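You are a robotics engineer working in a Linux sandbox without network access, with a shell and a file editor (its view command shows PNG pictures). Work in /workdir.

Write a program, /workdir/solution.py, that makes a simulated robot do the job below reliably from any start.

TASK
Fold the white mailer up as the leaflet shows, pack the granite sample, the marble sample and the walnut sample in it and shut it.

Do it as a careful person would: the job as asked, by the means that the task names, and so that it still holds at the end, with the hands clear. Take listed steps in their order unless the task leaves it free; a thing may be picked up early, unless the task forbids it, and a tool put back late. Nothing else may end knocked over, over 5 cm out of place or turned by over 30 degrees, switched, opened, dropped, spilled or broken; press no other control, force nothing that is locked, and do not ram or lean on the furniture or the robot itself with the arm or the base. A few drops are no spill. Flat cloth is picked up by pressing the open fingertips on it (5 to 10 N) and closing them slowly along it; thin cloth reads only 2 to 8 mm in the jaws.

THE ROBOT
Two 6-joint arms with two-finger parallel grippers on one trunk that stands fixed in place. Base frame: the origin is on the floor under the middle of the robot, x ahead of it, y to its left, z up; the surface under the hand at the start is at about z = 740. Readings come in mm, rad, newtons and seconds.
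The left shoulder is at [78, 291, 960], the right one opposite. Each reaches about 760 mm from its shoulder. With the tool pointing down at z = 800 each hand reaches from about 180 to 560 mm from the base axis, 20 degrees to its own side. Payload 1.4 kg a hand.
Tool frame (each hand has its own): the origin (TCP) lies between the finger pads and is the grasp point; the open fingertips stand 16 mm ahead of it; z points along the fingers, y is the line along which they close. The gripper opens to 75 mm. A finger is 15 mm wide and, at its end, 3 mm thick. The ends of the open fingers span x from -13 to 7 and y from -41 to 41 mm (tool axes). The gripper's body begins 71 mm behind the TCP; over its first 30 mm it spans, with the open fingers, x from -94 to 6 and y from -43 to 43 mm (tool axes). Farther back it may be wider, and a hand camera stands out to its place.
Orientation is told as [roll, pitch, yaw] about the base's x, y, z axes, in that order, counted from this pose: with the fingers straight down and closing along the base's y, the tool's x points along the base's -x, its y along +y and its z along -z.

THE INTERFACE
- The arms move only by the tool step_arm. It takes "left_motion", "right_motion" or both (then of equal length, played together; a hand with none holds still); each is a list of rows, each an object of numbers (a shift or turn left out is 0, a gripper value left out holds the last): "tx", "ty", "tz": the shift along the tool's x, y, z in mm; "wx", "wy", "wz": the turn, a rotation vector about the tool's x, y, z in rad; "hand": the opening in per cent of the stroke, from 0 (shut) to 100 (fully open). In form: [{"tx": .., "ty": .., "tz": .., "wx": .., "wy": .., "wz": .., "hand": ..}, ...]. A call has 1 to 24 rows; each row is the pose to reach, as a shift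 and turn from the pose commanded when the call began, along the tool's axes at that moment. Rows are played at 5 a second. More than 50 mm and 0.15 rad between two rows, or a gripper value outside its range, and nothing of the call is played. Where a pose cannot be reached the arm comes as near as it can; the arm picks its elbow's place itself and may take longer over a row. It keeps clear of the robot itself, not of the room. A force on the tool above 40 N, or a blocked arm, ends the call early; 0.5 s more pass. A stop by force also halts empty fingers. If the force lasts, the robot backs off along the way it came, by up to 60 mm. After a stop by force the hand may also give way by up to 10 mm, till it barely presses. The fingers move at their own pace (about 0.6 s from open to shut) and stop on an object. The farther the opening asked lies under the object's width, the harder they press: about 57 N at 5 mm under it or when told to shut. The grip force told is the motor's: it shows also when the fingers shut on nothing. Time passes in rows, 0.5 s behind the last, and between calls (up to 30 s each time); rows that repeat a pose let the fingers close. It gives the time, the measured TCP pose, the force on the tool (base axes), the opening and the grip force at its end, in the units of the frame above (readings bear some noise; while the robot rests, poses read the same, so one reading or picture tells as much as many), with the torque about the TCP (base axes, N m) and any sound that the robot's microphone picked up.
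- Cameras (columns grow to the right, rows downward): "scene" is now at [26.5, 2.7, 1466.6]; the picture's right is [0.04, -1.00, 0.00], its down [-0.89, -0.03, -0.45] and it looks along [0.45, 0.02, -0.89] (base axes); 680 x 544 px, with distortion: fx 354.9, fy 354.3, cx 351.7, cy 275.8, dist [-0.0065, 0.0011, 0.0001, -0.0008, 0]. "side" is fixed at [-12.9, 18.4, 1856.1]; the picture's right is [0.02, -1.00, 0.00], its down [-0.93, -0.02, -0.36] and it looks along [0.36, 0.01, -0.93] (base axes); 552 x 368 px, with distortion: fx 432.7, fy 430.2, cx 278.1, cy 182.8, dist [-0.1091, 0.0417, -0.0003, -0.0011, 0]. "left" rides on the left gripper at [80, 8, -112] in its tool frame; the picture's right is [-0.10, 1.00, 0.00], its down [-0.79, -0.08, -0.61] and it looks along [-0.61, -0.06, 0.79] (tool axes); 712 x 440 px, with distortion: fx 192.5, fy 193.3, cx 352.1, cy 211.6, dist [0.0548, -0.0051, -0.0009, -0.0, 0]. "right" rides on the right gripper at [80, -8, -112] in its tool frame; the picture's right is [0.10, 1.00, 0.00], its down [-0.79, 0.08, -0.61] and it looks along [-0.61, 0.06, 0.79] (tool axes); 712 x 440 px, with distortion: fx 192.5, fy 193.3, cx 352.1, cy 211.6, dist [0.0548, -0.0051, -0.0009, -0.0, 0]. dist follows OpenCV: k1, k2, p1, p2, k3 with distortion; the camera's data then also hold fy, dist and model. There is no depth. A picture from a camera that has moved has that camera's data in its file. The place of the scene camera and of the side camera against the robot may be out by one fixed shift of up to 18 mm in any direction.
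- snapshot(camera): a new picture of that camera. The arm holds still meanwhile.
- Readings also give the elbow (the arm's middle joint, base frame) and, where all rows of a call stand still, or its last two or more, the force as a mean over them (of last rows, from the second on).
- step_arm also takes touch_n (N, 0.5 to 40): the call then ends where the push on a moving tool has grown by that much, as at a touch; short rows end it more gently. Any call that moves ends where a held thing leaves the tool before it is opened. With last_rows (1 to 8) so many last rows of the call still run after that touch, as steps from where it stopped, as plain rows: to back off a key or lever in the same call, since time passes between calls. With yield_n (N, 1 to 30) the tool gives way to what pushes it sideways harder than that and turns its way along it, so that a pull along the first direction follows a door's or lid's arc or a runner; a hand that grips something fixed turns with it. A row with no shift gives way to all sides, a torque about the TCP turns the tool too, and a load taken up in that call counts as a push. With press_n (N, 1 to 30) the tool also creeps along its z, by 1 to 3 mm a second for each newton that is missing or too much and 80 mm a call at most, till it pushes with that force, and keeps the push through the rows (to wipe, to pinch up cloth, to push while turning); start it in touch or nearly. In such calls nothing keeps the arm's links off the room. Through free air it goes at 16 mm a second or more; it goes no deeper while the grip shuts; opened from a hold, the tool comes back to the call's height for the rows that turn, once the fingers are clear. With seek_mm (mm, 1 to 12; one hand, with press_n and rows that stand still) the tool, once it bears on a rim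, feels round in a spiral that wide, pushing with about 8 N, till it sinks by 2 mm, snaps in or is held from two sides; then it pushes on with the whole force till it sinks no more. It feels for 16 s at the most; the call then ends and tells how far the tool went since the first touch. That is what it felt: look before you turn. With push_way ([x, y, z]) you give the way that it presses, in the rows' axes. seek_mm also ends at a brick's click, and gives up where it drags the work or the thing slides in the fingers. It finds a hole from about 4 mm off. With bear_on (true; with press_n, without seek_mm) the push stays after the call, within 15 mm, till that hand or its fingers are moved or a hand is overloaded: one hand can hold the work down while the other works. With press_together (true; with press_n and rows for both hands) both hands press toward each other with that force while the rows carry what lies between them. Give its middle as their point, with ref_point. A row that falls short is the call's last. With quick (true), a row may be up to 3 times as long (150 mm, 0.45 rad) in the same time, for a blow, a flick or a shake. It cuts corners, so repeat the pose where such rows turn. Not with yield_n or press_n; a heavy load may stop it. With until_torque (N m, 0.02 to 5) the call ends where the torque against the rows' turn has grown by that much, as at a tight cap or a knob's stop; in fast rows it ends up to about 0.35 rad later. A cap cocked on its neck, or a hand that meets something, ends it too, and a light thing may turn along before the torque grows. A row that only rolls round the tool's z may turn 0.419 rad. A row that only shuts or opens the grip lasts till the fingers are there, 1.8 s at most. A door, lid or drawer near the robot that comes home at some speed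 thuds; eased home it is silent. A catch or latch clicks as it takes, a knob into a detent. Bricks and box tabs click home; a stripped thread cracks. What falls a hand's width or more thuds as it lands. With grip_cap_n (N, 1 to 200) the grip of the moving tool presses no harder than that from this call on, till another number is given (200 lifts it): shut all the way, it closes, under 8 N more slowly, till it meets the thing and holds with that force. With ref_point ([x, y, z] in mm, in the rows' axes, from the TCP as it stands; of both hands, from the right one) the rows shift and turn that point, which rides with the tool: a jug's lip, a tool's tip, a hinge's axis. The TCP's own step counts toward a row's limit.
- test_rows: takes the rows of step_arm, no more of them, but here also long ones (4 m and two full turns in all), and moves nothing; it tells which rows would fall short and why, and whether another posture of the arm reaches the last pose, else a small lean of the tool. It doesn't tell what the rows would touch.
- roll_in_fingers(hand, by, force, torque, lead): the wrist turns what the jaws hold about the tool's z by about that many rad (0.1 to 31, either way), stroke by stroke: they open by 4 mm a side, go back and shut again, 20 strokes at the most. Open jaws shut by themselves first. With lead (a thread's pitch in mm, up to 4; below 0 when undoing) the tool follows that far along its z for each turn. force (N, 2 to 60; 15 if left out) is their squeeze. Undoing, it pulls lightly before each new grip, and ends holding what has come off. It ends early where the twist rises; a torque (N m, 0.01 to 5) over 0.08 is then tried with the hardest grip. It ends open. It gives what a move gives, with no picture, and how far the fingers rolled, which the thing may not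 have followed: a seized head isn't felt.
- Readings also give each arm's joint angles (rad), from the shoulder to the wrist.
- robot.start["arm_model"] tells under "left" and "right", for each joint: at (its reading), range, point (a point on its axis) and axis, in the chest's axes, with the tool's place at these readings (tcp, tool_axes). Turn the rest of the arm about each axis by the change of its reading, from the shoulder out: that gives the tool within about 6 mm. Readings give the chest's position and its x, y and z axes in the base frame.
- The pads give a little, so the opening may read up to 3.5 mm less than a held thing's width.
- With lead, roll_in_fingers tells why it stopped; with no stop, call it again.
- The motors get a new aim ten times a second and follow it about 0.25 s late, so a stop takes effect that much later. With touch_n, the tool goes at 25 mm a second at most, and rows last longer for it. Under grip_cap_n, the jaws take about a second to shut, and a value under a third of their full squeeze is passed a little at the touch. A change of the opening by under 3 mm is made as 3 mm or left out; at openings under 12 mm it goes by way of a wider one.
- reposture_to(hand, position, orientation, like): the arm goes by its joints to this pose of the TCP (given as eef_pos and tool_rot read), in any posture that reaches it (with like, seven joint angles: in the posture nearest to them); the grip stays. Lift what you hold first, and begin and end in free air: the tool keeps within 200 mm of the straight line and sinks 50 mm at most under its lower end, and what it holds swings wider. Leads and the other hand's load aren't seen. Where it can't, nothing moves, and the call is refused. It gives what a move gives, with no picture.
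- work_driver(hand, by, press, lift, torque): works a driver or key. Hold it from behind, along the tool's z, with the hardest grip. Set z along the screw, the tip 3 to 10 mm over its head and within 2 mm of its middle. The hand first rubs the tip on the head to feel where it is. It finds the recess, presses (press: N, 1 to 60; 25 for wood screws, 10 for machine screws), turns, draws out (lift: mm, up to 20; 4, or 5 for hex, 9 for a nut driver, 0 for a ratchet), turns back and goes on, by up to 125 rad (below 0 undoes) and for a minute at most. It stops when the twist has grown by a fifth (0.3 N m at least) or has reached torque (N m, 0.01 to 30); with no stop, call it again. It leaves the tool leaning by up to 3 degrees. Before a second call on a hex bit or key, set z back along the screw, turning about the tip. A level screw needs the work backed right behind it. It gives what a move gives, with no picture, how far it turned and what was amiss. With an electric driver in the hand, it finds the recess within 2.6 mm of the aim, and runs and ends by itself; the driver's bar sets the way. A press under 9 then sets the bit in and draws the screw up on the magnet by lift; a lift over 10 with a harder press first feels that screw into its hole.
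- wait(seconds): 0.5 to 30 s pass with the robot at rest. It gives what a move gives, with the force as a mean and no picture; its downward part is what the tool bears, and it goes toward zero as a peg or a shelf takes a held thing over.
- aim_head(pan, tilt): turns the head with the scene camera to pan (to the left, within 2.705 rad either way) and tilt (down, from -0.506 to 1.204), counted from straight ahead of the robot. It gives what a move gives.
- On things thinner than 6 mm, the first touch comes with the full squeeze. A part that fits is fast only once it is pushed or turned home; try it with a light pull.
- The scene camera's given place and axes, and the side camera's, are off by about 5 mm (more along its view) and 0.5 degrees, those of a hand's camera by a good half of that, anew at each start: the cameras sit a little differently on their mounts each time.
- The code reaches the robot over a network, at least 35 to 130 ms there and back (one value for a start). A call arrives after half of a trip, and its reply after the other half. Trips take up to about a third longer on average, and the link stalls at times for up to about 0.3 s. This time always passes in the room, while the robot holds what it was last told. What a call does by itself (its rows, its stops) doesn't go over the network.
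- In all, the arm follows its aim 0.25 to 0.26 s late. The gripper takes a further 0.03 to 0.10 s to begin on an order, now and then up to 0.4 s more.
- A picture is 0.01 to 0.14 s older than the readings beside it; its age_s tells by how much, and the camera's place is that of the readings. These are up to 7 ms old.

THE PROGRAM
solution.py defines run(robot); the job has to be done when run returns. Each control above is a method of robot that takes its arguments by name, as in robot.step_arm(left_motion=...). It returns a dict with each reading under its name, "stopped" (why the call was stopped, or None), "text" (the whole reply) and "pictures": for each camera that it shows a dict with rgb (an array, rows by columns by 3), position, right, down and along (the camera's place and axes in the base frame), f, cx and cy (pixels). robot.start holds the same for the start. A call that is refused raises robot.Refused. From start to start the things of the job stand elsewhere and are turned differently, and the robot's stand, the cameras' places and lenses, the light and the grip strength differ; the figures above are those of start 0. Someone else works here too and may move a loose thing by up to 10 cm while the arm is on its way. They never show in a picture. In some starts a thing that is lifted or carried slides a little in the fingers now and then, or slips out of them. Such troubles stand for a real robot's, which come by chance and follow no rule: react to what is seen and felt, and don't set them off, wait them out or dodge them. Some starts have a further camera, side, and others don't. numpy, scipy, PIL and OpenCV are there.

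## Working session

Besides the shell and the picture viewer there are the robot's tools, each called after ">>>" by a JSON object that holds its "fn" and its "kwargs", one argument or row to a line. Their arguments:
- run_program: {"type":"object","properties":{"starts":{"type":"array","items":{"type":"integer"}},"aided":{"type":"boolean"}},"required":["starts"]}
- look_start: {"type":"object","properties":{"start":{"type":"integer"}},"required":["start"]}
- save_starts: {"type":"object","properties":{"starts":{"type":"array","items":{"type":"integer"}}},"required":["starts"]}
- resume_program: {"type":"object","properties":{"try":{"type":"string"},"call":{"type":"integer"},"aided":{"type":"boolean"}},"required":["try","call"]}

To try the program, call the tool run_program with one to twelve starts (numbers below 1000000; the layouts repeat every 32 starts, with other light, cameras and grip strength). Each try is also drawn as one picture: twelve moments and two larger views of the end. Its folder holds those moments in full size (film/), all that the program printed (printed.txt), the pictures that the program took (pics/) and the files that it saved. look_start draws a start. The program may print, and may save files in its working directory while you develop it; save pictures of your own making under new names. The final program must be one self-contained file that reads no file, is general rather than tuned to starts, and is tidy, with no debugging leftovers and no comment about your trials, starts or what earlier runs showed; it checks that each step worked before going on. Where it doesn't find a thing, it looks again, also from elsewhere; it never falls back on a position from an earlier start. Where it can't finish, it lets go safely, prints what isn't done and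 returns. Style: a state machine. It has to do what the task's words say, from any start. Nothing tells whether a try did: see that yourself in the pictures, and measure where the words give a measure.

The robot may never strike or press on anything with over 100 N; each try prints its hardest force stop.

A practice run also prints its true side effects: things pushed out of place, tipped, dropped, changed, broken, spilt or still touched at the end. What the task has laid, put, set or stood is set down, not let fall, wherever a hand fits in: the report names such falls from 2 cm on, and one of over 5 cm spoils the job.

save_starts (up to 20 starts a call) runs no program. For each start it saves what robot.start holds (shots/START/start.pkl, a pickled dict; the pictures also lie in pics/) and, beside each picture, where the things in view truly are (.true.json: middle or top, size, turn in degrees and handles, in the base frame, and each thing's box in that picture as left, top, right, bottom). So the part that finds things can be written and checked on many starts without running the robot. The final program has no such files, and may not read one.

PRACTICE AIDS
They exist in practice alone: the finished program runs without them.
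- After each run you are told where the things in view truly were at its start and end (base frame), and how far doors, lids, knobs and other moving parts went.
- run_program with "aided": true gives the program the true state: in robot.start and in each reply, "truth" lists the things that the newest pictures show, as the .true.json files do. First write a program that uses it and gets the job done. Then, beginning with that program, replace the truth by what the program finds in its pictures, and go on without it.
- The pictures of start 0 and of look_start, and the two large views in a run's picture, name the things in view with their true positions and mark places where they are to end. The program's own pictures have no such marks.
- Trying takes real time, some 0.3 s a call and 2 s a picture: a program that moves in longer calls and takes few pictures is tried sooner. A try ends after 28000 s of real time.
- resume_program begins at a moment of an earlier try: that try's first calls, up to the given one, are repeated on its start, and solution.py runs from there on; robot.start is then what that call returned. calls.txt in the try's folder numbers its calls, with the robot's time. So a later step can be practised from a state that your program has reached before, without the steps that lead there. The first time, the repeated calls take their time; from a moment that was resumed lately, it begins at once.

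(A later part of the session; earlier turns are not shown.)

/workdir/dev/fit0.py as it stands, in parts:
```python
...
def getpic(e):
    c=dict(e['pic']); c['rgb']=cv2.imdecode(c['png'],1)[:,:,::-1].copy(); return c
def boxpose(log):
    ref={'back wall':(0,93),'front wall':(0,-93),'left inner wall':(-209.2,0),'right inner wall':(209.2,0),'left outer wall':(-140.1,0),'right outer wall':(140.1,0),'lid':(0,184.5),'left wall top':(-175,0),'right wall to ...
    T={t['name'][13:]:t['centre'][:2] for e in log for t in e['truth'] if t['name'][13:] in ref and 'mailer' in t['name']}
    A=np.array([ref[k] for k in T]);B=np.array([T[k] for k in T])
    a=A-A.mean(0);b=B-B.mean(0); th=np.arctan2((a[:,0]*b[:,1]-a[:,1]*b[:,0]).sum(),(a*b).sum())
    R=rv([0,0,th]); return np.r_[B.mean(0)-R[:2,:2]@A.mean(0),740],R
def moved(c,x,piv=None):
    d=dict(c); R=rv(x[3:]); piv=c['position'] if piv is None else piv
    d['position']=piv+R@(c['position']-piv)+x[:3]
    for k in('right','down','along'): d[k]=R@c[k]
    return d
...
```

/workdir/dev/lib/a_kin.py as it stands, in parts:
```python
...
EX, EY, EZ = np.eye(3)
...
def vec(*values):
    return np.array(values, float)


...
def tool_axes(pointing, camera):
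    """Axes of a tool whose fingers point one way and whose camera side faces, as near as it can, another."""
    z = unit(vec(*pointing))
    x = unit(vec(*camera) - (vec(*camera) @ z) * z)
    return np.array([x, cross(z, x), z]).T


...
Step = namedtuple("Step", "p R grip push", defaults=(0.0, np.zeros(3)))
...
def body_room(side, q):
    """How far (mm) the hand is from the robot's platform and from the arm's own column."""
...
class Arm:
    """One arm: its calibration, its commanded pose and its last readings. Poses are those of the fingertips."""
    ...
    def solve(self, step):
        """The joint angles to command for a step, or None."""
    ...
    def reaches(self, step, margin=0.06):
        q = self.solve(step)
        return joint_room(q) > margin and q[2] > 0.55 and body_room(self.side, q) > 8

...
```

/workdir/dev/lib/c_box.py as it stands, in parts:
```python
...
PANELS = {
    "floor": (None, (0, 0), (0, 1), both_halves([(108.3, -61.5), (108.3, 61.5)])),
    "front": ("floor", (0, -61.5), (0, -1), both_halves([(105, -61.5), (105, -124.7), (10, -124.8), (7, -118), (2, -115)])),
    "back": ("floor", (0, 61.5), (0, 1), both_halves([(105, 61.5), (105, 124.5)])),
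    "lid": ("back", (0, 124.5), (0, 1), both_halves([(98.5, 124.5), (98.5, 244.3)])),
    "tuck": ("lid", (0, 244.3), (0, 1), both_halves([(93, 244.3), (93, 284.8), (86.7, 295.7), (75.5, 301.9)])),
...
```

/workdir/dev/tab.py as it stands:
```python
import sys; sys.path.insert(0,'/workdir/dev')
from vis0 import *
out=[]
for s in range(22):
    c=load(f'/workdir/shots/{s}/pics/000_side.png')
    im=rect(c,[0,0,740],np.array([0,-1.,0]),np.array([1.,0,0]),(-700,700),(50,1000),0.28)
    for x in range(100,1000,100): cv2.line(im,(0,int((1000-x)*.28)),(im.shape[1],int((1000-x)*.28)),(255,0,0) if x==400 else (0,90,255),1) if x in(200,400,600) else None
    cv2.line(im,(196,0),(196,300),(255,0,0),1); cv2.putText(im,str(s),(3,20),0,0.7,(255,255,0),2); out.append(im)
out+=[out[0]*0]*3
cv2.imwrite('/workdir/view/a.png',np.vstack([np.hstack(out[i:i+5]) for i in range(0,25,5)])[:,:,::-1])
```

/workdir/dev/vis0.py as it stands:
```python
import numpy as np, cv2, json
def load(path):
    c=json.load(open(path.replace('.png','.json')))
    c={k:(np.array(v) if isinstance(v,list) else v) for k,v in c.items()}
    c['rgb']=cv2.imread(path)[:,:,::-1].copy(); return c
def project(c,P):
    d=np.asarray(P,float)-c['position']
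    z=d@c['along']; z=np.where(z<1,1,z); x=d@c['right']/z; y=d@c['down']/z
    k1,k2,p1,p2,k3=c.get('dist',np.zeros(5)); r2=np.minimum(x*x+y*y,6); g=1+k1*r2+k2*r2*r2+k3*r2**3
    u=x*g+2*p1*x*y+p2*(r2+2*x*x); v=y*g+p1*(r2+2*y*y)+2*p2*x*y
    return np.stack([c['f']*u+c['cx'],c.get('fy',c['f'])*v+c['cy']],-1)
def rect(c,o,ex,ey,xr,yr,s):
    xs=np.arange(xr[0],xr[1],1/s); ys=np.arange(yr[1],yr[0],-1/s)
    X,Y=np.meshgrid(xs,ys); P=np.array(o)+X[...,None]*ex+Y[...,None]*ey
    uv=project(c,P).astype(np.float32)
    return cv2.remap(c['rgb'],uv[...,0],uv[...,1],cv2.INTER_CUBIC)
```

View /workdir/view/a.png

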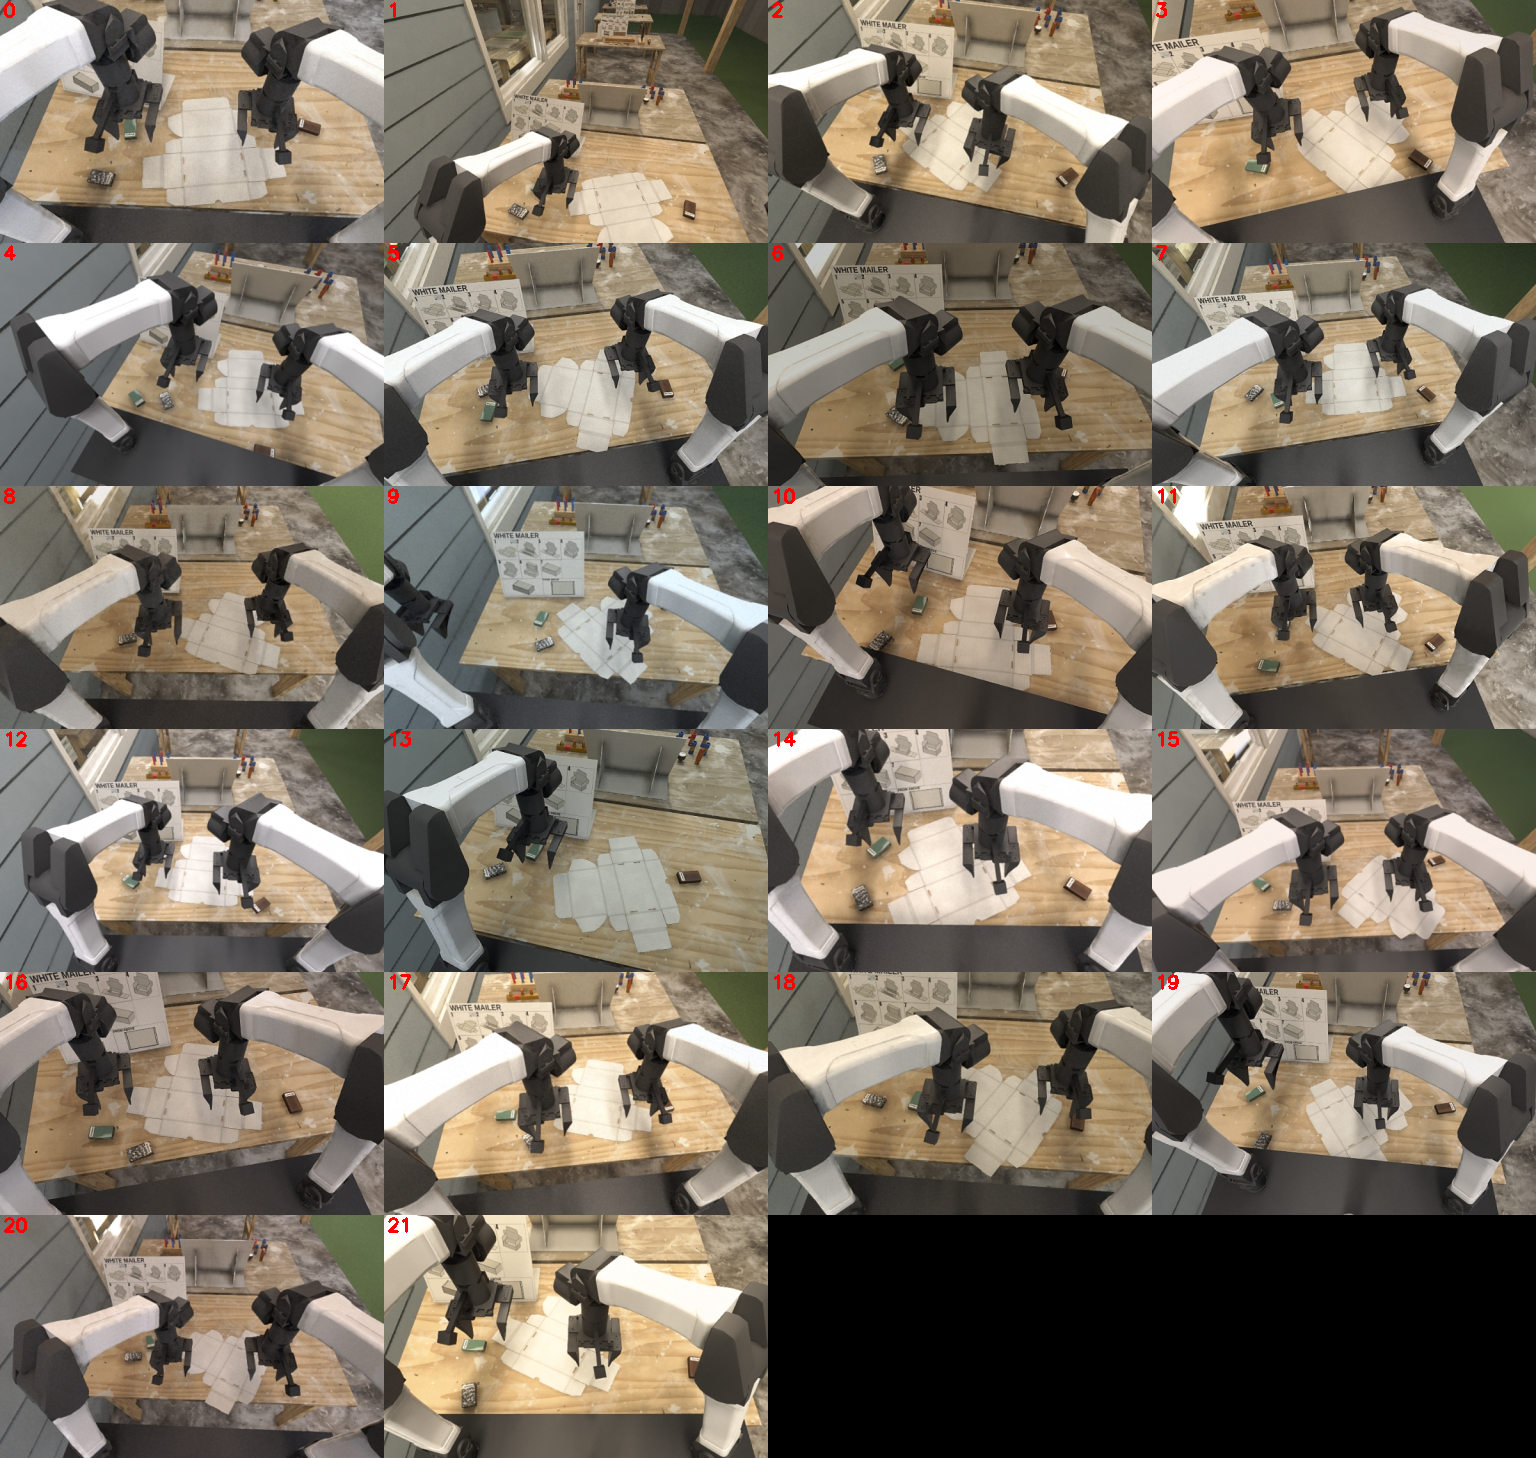

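```bash
cd /workdir; python3 dev/tab.py; cat dev/fit0.py dev/fit2.py dev/cal_off.py; sed -n 1,200p runs/005_start0/solution.py | tail -60
```

```text
import numpy as np, cv2, pickle, sys
sys.path.insert(0,'/workdir/dev')
from exp_base import *
from vis0 import project, rect
from scipy.ndimage import map_coordinates
HALF=[(0,-115),(7,-118),(10,-124.5),(105,-124.5),(105,-122.5),(141,-121),(164,-109),(164,-69),(160,-65),(108,-63.5),(108,-62),(174,-62),(174,-58.5),(241.5,-56),(241.5,56),(174,58.5),(174,62),(108,62),(108,63.5),(160,65),(164,69),(164,109),(141,121),(105,122.5),(100,124.5),(100,128),(115,132),(130,144),(143,161),(152,180),(152,218),(99,236),(99,245),(93,245),(93,286),(88,297),(76,302),(0,302)]
def outline(half=HALF):
    h=np.array(half,float); return np.vstack([h,(h*[-1,1])[-2:0:-1]])
def samples(poly,step=5):
    P=[];N=[];I=[]
    for i in range(len(poly)):
        a,b=poly[i],poly[(i+1)%len(poly)]; L=np.linalg.norm(b-a)
        if L<8: continue
        n=max(1,int(L/step)); t=(b-a)/L
        for k in range(n):
            p=a+(b-a)*(k+.5)/n
            if 105<abs(p[0])<168 and 58<abs(p[1])<68: continue
            P.append([*p,3]);N.append([t[1],-t[0],0]);I.append((i,(k+.5)/n))
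    return np.array(P),np.array(N),np.array(I)
def white(rgb):
    f=rgb.astype(np.float32); return cv2.GaussianBlur(np.log(f[...,2]+8)*2-np.log(f[...,0]+8),(0,0),0.7)
def getpic(e):
    c=dict(e['pic']); c['rgb']=cv2.imdecode(c['png'],1)[:,:,::-1].copy(); return c
def boxpose(log):
    ref={'back wall':(0,93),'front wall':(0,-93),'left inner wall':(-209.2,0),'right inner wall':(209.2,0),'left outer wall':(-140.1,0),'right outer wall':(140.1,0),'lid':(0,184.5),'left wall top':(-175,0),'right wall top':(175,0),'left back ear':(-132.4,91.8),'right back ear':(132.4,91.8),'left front ear':(-132.4,-91.8),'right front ear':(132.4,-91.8)}
    T={t['name'][13:]:t['centre'][:2] for e in log for t in e['truth'] if t['name'][13:] in ref and 'mailer' in t['name']}
    A=np.array([ref[k] for k in T]);B=np.array([T[k] for k in T])
    a=A-A.mean(0);b=B-B.mean(0); th=np.arctan2((a[:,0]*b[:,1]-a[:,1]*b[:,0]).sum(),(a*b).sum())
    R=rv([0,0,th]); return np.r_[B.mean(0)-R[:2,:2]@A.mean(0),740],R
def moved(c,x,piv=None):
    d=dict(c); R=rv(x[3:]); piv=c['position'] if piv is None else piv
    d['position']=piv+R@(c['position']-piv)+x[:3]
    for k in('right','down','along'): d[k]=R@c[k]
    return d
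def search(W,uv,nv,rng,gray):
    s=np.arange(-rng-2,rng+2.01,0.5); pts=uv[:,None]+s[None,:,None]*nv[:,None]
    v=map_coordinates(W,[pts[...,1],pts[...,0]],order=1,mode='nearest')
    g=map_coordinates(gray,[pts[...,1],pts[...,0]],order=1,mode='nearest')
    d=v[:,:-4]-v[:,4:]; s=s[2:-2]
    return s,d,g
def fit(c,P,N,piv,rngs=(30,20,12,8,5,3,2,2),prior=(15,0.08)):
    W=white(c['rgb']); gray=cv2.GaussianBlur(c['rgb'].max(2).astype(np.float32),(0,0),1); H_,W_=W.shape
    dark=cv2.dilate(cv2.morphologyEx((gray<75).astype(np.uint8),cv2.MORPH_OPEN,np.ones((6,6))),np.ones((9,9)))
    x=np.zeros(6)
    for rng in rngs:
        d=moved(c,x,piv); uv=project(d,P); T=np.cross(N,[0,0,1]); tv=project(d,P+T)-uv; nv=np.c_[tv[:,1],-tv[:,0]]; nv/=np.linalg.norm(nv,axis=1)[:,None]+1e-9
        nv*=np.sign(((project(d,P+N)-uv)*nv).sum(1))[:,None]
        ok=(uv[:,0]>4)&(uv[:,0]<W_-4)&(uv[:,1]>4)&(uv[:,1]<H_-4)&((P-d['position'])@d['along']>40)
        idx=np.where(ok)[0]
        s,dd,g=search(W,uv[idx],nv[idx],rng,gray)
        pts=uv[idx][:,None]+s[None,:,None]*nv[idx][:,None]
        dk=map_coordinates(dark,[pts[...,1],pts[...,0]],order=0,mode='nearest')
        dd=np.where(dk>0,0,dd); sc=np.minimum(dd,0.35+0.1*dd)*np.exp(-0.3*(s/rng)**2)
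        k=sc.argmax(1); r=np.arange(len(k)); good=dd[r,k]>0.1
        k=np.clip(k,1,len(s)-2); den=dd[r,k-1]-2*dd[r,k]+dd[r,k+1]; off=s[k]+np.clip(np.where(den<0,0.25*(dd[r,k-1]-dd[r,k+1])/np.minimum(den,-1e-6),0),-.5,.5)
        idx=idx[good]; tgt=uv[idx]+off[good,None]*nv[idx]; n=nv[idx]
        for it in range(6):
            f=lambda x:((project(moved(c,x,piv),P[idx])-tgt)*n).sum(1)
            r0=f(x); J=np.stack([(f(x+e)-r0)/e.sum() for e in np.diag([.1]*3+[1e-3]*3)],1)
            w=1/(1+(r0/max(0.5,rng/(2+it)))**2); Pr=np.diag([1/prior[0]**2]*3+[1/prior[1]**2]*3)*max(1,rng/3)**2
            A=J.T@(J*w[:,None])+Pr; x=x-np.linalg.solve(A,J.T@(w*r0)+Pr@x)
    return x,idx,r0,A,ok.sum(),tgt
if __name__=='__main__':
    P0,N0,I=samples(outline())
    out={}
    for st in (0,12,14):
        log=pickle.load(open(f'/workdir/runs/005_start{st}/log.pkl','rb')); o,Rb=boxpose(log); P=P0@Rb.T+o; N=N0@Rb.T
        for i,e in enumerate(log):
            c=getpic(e); h=e['cam']
            piv=np.array(e['read'][h+'_eef_pos']) if h!='scene' else c['position']
            x,idx,r,A,nv,tgt=fit(c,P,N,piv)
            inl=(abs(r)<1.5).sum()
            out[st,i]=dict(x=x,idx=idx,r=r,A=A,nv=nv,inl=inl,tgt=tgt)
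            if st==0 or i%5==0: print(st,i,h,x[:3].round(1),np.degrees(x[3:]).round(1),inl,nv,np.median(abs(r)).round(2))
    pickle.dump(out,open('/workdir/dev/fits0.pkl','wb'))
from fit0 import *
from scipy.optimize import least_squares
PT=np.array([[60,300,919],[80,300,960],[80,300,1224],[325,300,1284],[399,300,1284],[399,300,1284.]]); Q0=np.array([0,0,np.pi/2,0,np.pi/2,0])
def fk(h,q):
    s=1 if h=='left' else -1
    AX=np.array([[0,0,-s],[0,1,0],[0,1,0],[0,1,0],[0,0,s],[-s,0,0.]]); R=np.eye(3);t=np.zeros(3);pts=[];axs=[]
    for a,p,d in zip(AX,PT*[1,s,1],q-Q0):
        pts.append(R@p+t);axs.append(R@a); Ri=rv(a*d); t=R@(p-Ri@p)+t; R=R@Ri
    return R@[565.3,300*s,1240]+t,R@np.array([[0,0,1],[0,1,0],[-1,0,0.]]),np.array(pts),np.array(axs)
def grav(h,q):
    p,R,pts,axs=fk(h,q)
    coms=[pts[0],(pts[1]+pts[2])/2,(pts[2]+pts[3])/2,(pts[3]+pts[4])/2,pts[4]+R[:,2]*20,p+R@[-35,0,-90]]; m=[.1,1.47,.98,.47,.4,.75]
    return np.array([sum(np.cross(coms[k]-pts[j],[0,0,-9.81e-3*m[k]])@axs[j] for k in range(j,6)) for j in range(6)])
if __name__=='__main__':
  F=pickle.load(open('fits0.pkl','rb'))
  for st in (0,12,14):
    log=pickle.load(open(f'/workdir/runs/005_start{st}/log.pkl','rb'))
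    for h in('left','right'):
        D=[];prev=None
        for i,e in enumerate(log):
            if e['cam']!=h: continue
            q=np.delete(np.array(e['read'][h+'_joint angles']),2); p,R,pts,axs=fk(h,q); f=F[st,i]
            dirn=np.sign(q-prev) if prev is not None else np.zeros(6); prev=q
            J=np.vstack([np.cross(axs,p-pts).T,axs.T]); Jc=np.block([[R,np.zeros((3,3))],[np.zeros((3,3)),R]])
            Jb=np.eye(6); Jb[:3,3:]=np.cross(np.eye(3),p-pts[0]).T
            g=grav(h,q)
            if f['inl']<110: continue
            C=np.linalg.inv(f['A'])*1.0+np.diag([.3**2]*3+[.001**2]*3); L=np.linalg.cholesky(np.linalg.inv(C)).T
            D.append(dict(x=f['x'],L=L,off=J,cam=Jc,base=Jb,g=J*g,sg=J*np.tanh(g/0.05),dirn=J*dirn,lin=J*(q-Q0),err=np.linalg.norm(p-e['read'][h+'_eef_pos'])))
        pri=dict(off=[.05]*6,cam=[4]*3+[.01]*3,base=[5]*3+[.02]*3,g=[.02]*6,sg=[.02]*6,dirn=[.02]*6,lin=[.02]*6)
        for keys in (['off','cam'],['off','cam','base'],['off','cam','g'],['off','cam','sg'],['off','cam','dirn'],['off','cam','lin'],['off','cam','g','sg','dirn','base']):
            M=[np.hstack([d[k] for k in keys]) for d in D]; A=np.vstack([d['L']@m for d,m in zip(D,M)]); b=np.concatenate([d['L']@d['x'] for d in D]); pr=np.concatenate([pri[k] for k in keys])
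            th=np.linalg.solve(A.T@A+np.diag(1/pr**2),A.T@b); r=np.array([d['x']-m@th for d,m in zip(D,M)])
            print(st,h,'+'.join(keys).ljust(24),'chi %.2f'%np.sqrt(((A@th-b)**2).mean()),r[:,:3].std(0),np.degrees(r[:,3:].std(0)),np.degrees(th[12:18]) if len(keys)==3 else np.degrees(th[:6]))
import sys; sys.path.insert(0,'/workdir/dev')
import pickle, fit0
exec(open('/workdir/dev/lib/a_kin.py').read())
np.set_printoptions(precision=2,suppress=True,linewidth=170)
F=pickle.load(open('/workdir/dev/fits0.pkl','rb')); out={}
for st in (0,12,14):
    log=pickle.load(open(f'/workdir/runs/005_start{st}/log.pkl','rb')); o,Rb=fit0.boxpose(log); out[st]=dict(o=o.round(2).tolist(),yaw=round(float(np.degrees(rotvec(Rb)[2])),2))
    for h in('left','right'):
        a=Arm(h); D=[]
        for i,e in enumerate(log):
            if e['cam']!=h or F[st,i]['inl']<110: continue
            a.take(e['read']); f=F[st,i]; p,R=forward(a.side,a.joints)[:2]
            C=np.linalg.inv(f['A'])+np.diag([.3**2]*3+[.001**2]*3)
            D.append((a.joints,p,R,f['x'],np.linalg.cholesky(np.linalg.inv(C)).T))
        def res(c):
            r=[]
            for q,p,R,x,L in D:
                pt,Rt=a.true_tcp(q,c); pt=pt+Rt@c[24:27]; Rt=Rt@rot(c[27:30])
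                r.append(L@(np.r_[pt-p,rotvec(Rt@R.T)]-x))
            return np.r_[np.concatenate(r)/1.3,c/ARM_SPREAD]
        from scipy.optimize import least_squares
        s=least_squares(res,np.zeros(30),x_scale=ARM_SPREAD); c=s.x; out[st][h]=c.round(5).tolist()
        print(st,h,np.sqrt((s.fun[:-30]**2).mean()).round(2),np.degrees(c[:18]),c[18:21],np.degrees(c[21:24]),c[24:27],np.degrees(c[27:]))
open('/workdir/dev/lib/x_cal.py','w').write('CAL='+repr(out)+'\n')
    q6=np.pi/2+s*np.arcsin(zn)
    x0=np.cross(n,u); y0=np.cross(z,x0)
    roll=np.arctan2(R[:,0]@y0,R[:,0]@x0)
    return np.array([-s*a,q2,q4,q5,q6,-s*roll])
def margin(h,p,R):
    q=ik(h,p,R)
    return -9 if q is None else min((q-LO).min(),(HI-q).min())
class H:
    def __init__(s,robot):
        s.r=robot; s.last=robot.start; s.log=[]
        s.cmd={h:s.meas(h) for h in ('left','right')}
    def meas(s,h): return np.array(s.last[h+'_eef_pos']),rpy2R(s.last[h+'_tool_rot'])
    def rows(s,h,p,R,n,hand=None):
        p0,Ra=s.cmd[h]; w=vr(Ra.T@R); t=Ra.T@(np.array(p)-p0)
        out=[]
        for i in range(1,n+1):
            a=i/n; d=dict(tx=t[0]*a,ty=t[1]*a,tz=t[2]*a,wx=w[0]*a,wy=w[1]*a,wz=w[2]*a)
            if hand is not None: d['hand']=hand
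            out.append({k:float(v) for k,v in d.items()})
        return out
    def go(s,step=30,hand=None,opt={},**tg):
        n=1
        for h,(p,R) in tg.items():
            p0,Ra=s.cmd[h]
            n=max(n,int(np.ceil(np.linalg.norm(np.array(p)-p0)/step)),int(np.ceil(np.linalg.norm(vr(Ra.T@R))/0.13)))
        n=min(n,24)
        s.last=s.r.step_arm(**{h+'_motion':s.rows(h,p,R,n,hand) for h,(p,R) in tg.items()},**opt)
        for h,(p,R) in tg.items():
            s.cmd[h]=(np.array(p,float),R)
            if s.last['stopped'] or np.linalg.norm(s.meas(h)[0]-p)>15:
                print(h,'cmd',np.round(p,1),np.round(R2rpy(R),3),'got',s.last[h+'_eef_pos'],s.last[h+'_tool_rot'],'F',s.last[h+'_contact_force'],s.last['stopped']); s.cmd[h]=s.meas(h)
        return s.last
    def snap(s,cam):
        r=s.r.snapshot(camera=cam); c=dict(r['pictures'][cam]); c['png']=cv2.imencode('.png',c.pop('rgb')[:,:,::-1])[1]
        s.log.append(dict(cam=cam,pic=c,truth=r.get('truth'),read={k:v for k,v in s.last.items() if k not in('pictures','truth')},cmd=dict(s.cmd)))
        return r
    def save(s): pickle.dump(s.log,open('log.pkl','wb'))
def run(robot):
    h=H(robot)
    home={'left':([250,400,960],rpy2R([0,0,0])),'right':([250,-400,960],rpy2R([0,0,0]))}
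    h.go(**home)
    r=h.snap('scene')
    m=[t for t in r['truth'] if t['name']=='white mailer'][0]
    c=np.array(m['centre']); rng=np.random.default_rng(int(c[0]))
    for a,s in (('left',1),('right',-1)):
        k=0
        while k<26:
            p=c+[rng.uniform(-60,120),rng.uniform(-130,130),rng.uniform(60,170)]
            az=np.arctan2(p[1]-300*s,p[0]-60)
            R=rv([0,0,az])@rv([rng.uniform(-.5,.5),rng.uniform(-.8,.2),0])@rv([0,0,rng.uniform(-1.7,1.7)])@R0
            if margin(a,p,R)<0.1: continue
            p0,Ra=h.cmd[a]; w=vr(Ra.T@R)
            if min(margin(a,p0+(p-p0)*t,Ra@rv(w*t)) for t in np.linspace(0.1,1,10))<0.03: continue
            cam=p+R@[80,0,-112]; al=R@[-.3,0,.95]; g=cam+al*(741-cam[2])/al[2]
            if np.linalg.norm(g-c)>130 or cam[2]<830 or p[0]>560: continue
            h.go(**{a:(p,R)},hand=[100,0][k%2]); h.snap(a); k+=1
            if k%6==0: h.snap('scene')
        h.go(**{a:(h.cmd[a][0]+[0,0,30],rpy2R([0,-0.3,-s*0.5]))})
        h.go(**{a:home[a]})
    h.save()
```

View /workdir/view/a.png

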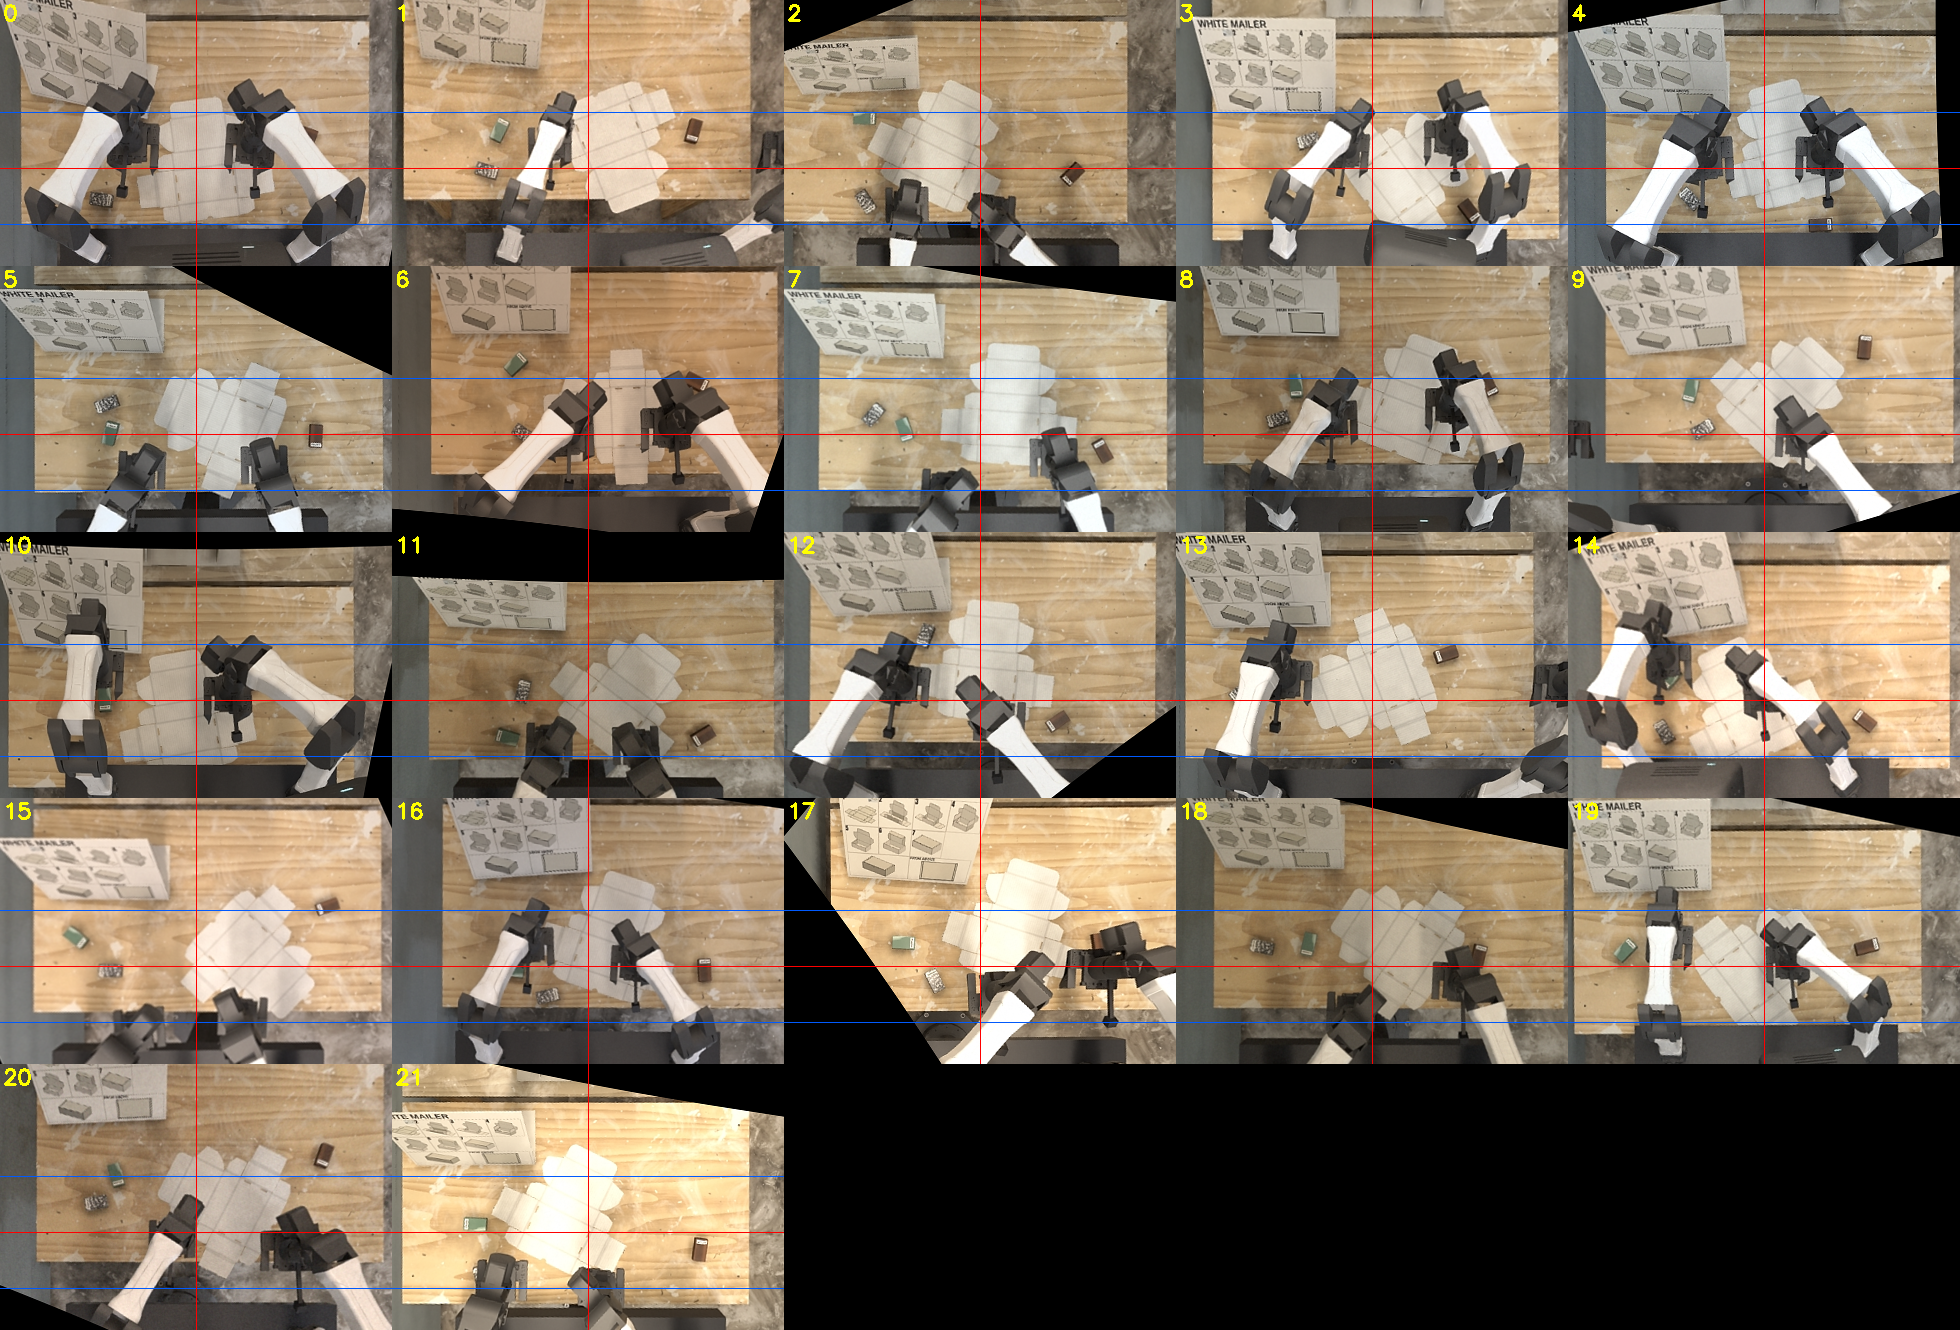

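```bash
cd /workdir/dev; cat > /tmp/k.py <<'E'
exec(open('/workdir/dev/lib/a_kin.py').read())
import pickle
np.set_printoptions(precision=2,suppress=True,linewidth=170)
for s in range(22):
    st=pickle.load(open(f'/workdir/shots/{s}/start.pkl','rb')); c=st['pictures']['scene']; h=st['pictures']['left']
    if s==0: print([k for k in st],[k for k in c])
    print(s,np.array(c['position']).round(),c['rgb'].shape[:2],round(c['f']),st['head pan, tilt'],h['rgb'].shape[:2],round(h['f']),np.array(st['left_eef_pos']).round(),np.array(st['right_eef_pos']).round(),c['rgb'].mean().round(),h['rgb'].mean().round())
A=Arm('left')
for x,y,z in((200,440,930),(230,430,930),(230,430,900),(250,420,900),(260,400,900),(220,400,960)):
    for P,C in(((0,0,-1),(-1,-.7,0)),((0,0,-1),(-1,.3,0)),((.3,0,-1),(-1,0,0)),((0,0,-1),(0,-1,0))):
        st=Step(vec(x,y,z),tool_axes(P,C)); q=A.solve(st); print(x,y,z,P,C,A.reaches(st),q,round(body_room(1,q)))
E
python3 /tmp/k.py
```

```text
['stopped', 'text', 'clock', 'left_eef_pos', 'left_tool_rot', 'left_contact_force', 'left_ft_torque', 'left_finger_gap', 'left_finger_force', 'left_joint angles', 'left_elbow', 'right_eef_pos', 'right_tool_rot', 'right_contact_force', 'right_ft_torque', 'right_finger_gap', 'right_finger_force', 'right_joint angles', 'right_elbow', 'chest position', 'chest axes', 'head pan, tilt', 'pictures', 'arm_model'] ['position', 'right', 'down', 'along', 'f', 'cx', 'cy', 'fy', 'dist', 'model', 'age_s', 'rgb']
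0 [  26.    3. 1467.] (544, 680) 355 [0.038, 1.103] (440, 712) 192 [ 292.  163. 1017.] [ 303. -138.  988.] 123.0 123.0
1 [  50.   17. 1495.] (544, 680) 294 [0.176, 0.77] (440, 712) 192 [354. 174. 953.] [ 338. -510.  952.] 110.0 110.0
2 [  29.   15. 1470.] (544, 680) 308 [0.199, 1.063] (440, 712) 192 [297. 261. 952.] [273.  17. 953.] 112.0 116.0
3 [  21.  -16. 1464.] (544, 680) 323 [-0.229, 1.145] (440, 712) 192 [318. 100. 953.] [ 348. -188.  953.] 124.0 149.0
4 [  23.   22. 1466.] (544, 680) 265 [0.309, 1.108] (440, 712) 192 [ 289.  166. 1015.] [ 310. -125.  953.] 111.0 102.0
5 [  29.  -12. 1469.] (544, 680) 317 [-0.166, 1.066] (440, 712) 192 [314. 118. 953.] [ 334. -210.  953.] 111.0 141.0
6 [  35.   -2. 1474.] (544, 680) 351 [-0.024, 1.007] (440, 712) 192 [261.  78. 995.] [ 288. -168.  987.] 84.0 103.0
7 [  27.  -12. 1468.] (544, 680) 265 [-0.166, 1.084] (440, 712) 192 [260.  90. 998.] [ 339. -202.  976.] 112.0 119.0
8 [  33.    1. 1472.] (544, 680) 283 [0.012, 1.031] (440, 712) 192 [306. 130. 998.] [ 347. -189.  972.] 103.0 109.0
9 [  33.    6. 1473.] (544, 680) 290 [0.08, 1.025] (440, 712) 192 [321. 532. 952.] [321. -92. 953.] 108.0 120.0
10 [  19.   18. 1463.] (544, 680) 326 [0.269, 1.157] (440, 712) 192 [335. 299. 977.] [272. -30. 952.] 103.0 116.0
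11 [  24.  -10. 1465.] (544, 680) 287 [-0.14, 1.129] (440, 712) 192 [318. 104. 953.] [ 310. -124.  953.] 120.0 115.0
12 [  32.    1. 1471.] (544, 680) 265 [0.017, 1.045] (440, 712) 192 [358. 169. 952.] [ 259.  -87. 1019.] 122.0 124.0
13 [  31.   17. 1473.] (544, 680) 358 [0.222, 1.025] (440, 712) 192 [353. 225. 987.] [ 353. -491.  952.] 100.0 117.0
14 [  23.    1. 1464.] (544, 680) 363 [0.012, 1.145] (440, 712) 192 [360. 218. 953.] [268. -53. 952.] 132.0 149.0
15 [  36.   -3. 1476.] (544, 680) 276 [-0.033, 0.988] (440, 712) 192 [ 261.   80. 1009.] [ 289. -168.  994.] 118.0 135.0
16 [  23.  -12. 1465.] (544, 680) 356 [-0.171, 1.129] (440, 712) 192 [361. 160. 952.] [ 310. -124.  952.] 100.0 118.0
17 [  29.   -8. 1469.] (544, 680) 303 [-0.112, 1.073] (440, 712) 192 [268.  50. 995.] [ 329. -218.  953.] 128.0 121.0
18 [  28.    6. 1468.] (544, 680) 351 [0.075, 1.084] (440, 712) 192 [265.  71. 974.] [ 340. -201.  952.] 101.0 101.0
19 [  23.    7. 1464.] (544, 680) 291 [0.096, 1.141] (440, 712) 192 [ 312.  296. 1024.] [272. -35. 953.] 107.0 126.0
20 [  33.    3. 1472.] (544, 680) 270 [0.038, 1.026] (440, 712) 192 [316. 105. 953.] [ 281. -180. 1011.] 106.0 113.0
21 [  24.    0. 1464.] (544, 680) 350 [0.007, 1.134] (440, 712) 192 [ 320.  233. 1010.] [273. -15. 952.] 132.0 135.0
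200 440 930 (0, 0, -1) (-1, -0.7, 0) True [-0.75 -0.11  2.06  1.19  1.57 -0.14] 55
200 440 930 (0, 0, -1) (-1, 0.3, 0) True [-0.61 -0.18  2.13  1.2   1.57 -0.9 ] 85
200 440 930 (0.3, 0, -1) (-1, 0, 0) True [-0.82 -0.37  2.25  1.06  1.36 -0.8 ] 73
200 440 930 (0, 0, -1) (0, -1, 0) True [-0.92 -0.15  2.1   1.19  1.57  0.65] 76
230 430 930 (0, 0, -1) (-1, -0.7, 0) True [-0.65 -0.04  2.    1.18  1.57 -0.03] 67
230 430 930 (0, 0, -1) (-1, 0.3, 0) True [-0.51 -0.1   2.06  1.19  1.57 -0.8 ] 101
230 430 930 (0.3, 0, -1) (-1, 0, 0) True [-0.68 -0.32  2.21  1.02  1.39 -0.66] 71
230 430 930 (0, 0, -1) (0, -1, 0) True [-0.8  -0.1   2.06  1.19  1.57  0.77] 99
230 430 900 (0, 0, -1) (-1, -0.7, 0) True [-0.65 -0.02  2.1   1.06  1.57 -0.03] 57
230 430 900 (0, 0, -1) (-1, 0.3, 0) True [-0.51 -0.08  2.16  1.06  1.57 -0.8 ] 79
230 430 900 (0.3, 0, -1) (-1, 0, 0) True [-0.68 -0.3   2.32  0.89  1.39 -0.66] 68
230 430 900 (0, 0, -1) (0, -1, 0) True [-0.8  -0.08  2.16  1.06  1.57  0.77] 79
250 420 900 (0, 0, -1) (-1, -0.7, 0) True [-0.57  0.02  2.06  1.06  1.57  0.04] 67
250 420 900 (0, 0, -1) (-1, 0.3, 0) True [-0.43 -0.03  2.11  1.06  1.57 -0.72] 95
250 420 900 (0.3, 0, -1) (-1, 0, 0) True [-0.59 -0.26  2.29  0.86  1.41 -0.57] 68
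250 420 900 (0, 0, -1) (0, -1, 0) True [-0.71 -0.05  2.13  1.06  1.57  0.86] 95
260 400 900 (0, 0, -1) (-1, -0.7, 0) True [-0.49  0.02  2.07  1.06  1.57  0.12] 65
260 400 900 (0, 0, -1) (-1, 0.3, 0) True [-0.35 -0.02  2.1   1.06  1.57 -0.64] 103
260 400 900 (0.3, 0, -1) (-1, 0, 0) True [-0.48 -0.27  2.3   0.85  1.44 -0.47] 57
260 400 900 (0, 0, -1) (0, -1, 0) True [-0.62 -0.06  2.14  1.06  1.57  0.95] 104
220 400 960 (0, 0, -1) (-1, -0.7, 0) True [-0.57 -0.15  1.98  1.31  1.57  0.04] 60
220 400 960 (0, 0, -1) (-1, 0.3, 0) True [-0.41 -0.2   2.02  1.32  1.57 -0.7 ] 99
220 400 960 (0.3, 0, -1) (-1, 0, 0) True [-0.59 -0.43  2.16  1.16  1.41 -0.57] 52
220 400 960 (0, 0, -1) (0, -1, 0) True [-0.73 -0.22  2.03  1.32  1.57  0.84] 97
```

```bash
cd /workdir/dev; cat > /tmp/k.py <<'E'
import sys; sys.path.insert(0,'/workdir/dev')
import fit0,pickle
from vis0 import rect
exec(open('lib/a_kin.py').read()+open('lib/c_box.py').read())
F=pickle.load(open('fits0.pkl','rb')); acc=0;wt=0
for st in(0,12):
  log=pickle.load(open(f'/workdir/runs/005_start{st}/log.pkl','rb')); o,Rb=fit0.boxpose(log)
  for i,e in enumerate(log):
    if e['cam']=='scene' or F[st,i]['inl']<110: continue
    c=fit0.moved(fit0.getpic(e),F[st,i]['x'],np.array(e['read'][e['cam']+'_eef_pos']))
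    for sx in(1,-1):
        im=rect(c,o+3*EZ,Rb[:,0]*sx,Rb[:,1],(0,255),(-135,312),3).astype(float)
        X,Y=np.meshgrid(np.arange(0,255,1/3),np.arange(312,-135,-1/3)); P=o+X[...,None]*Rb[:,0]*sx+Y[...,None]*Rb[:,1]-c['position']
        w=(150/np.linalg.norm(P,axis=2))**8*(cv2.erode(cv2.GaussianBlur(im.max(2),(0,0),5),np.ones((25,25)))>90)
        acc=acc+im*w[...,None]; wt=wt+w
im=(acc/(wt[...,None]+1e-12)).astype(np.uint8)[:,:,::-1].copy()
for n,p in PANELS.items():
    for x,y in p[3]:
        if x>=0: cv2.circle(im,(int(x*3+.5),int((312-y)*3+.5)),2,(0,0,255),-1)
cv2.imwrite('/workdir/view/a.png',im)
E
python3 /tmp/k.py
```

```text
(no output)
```

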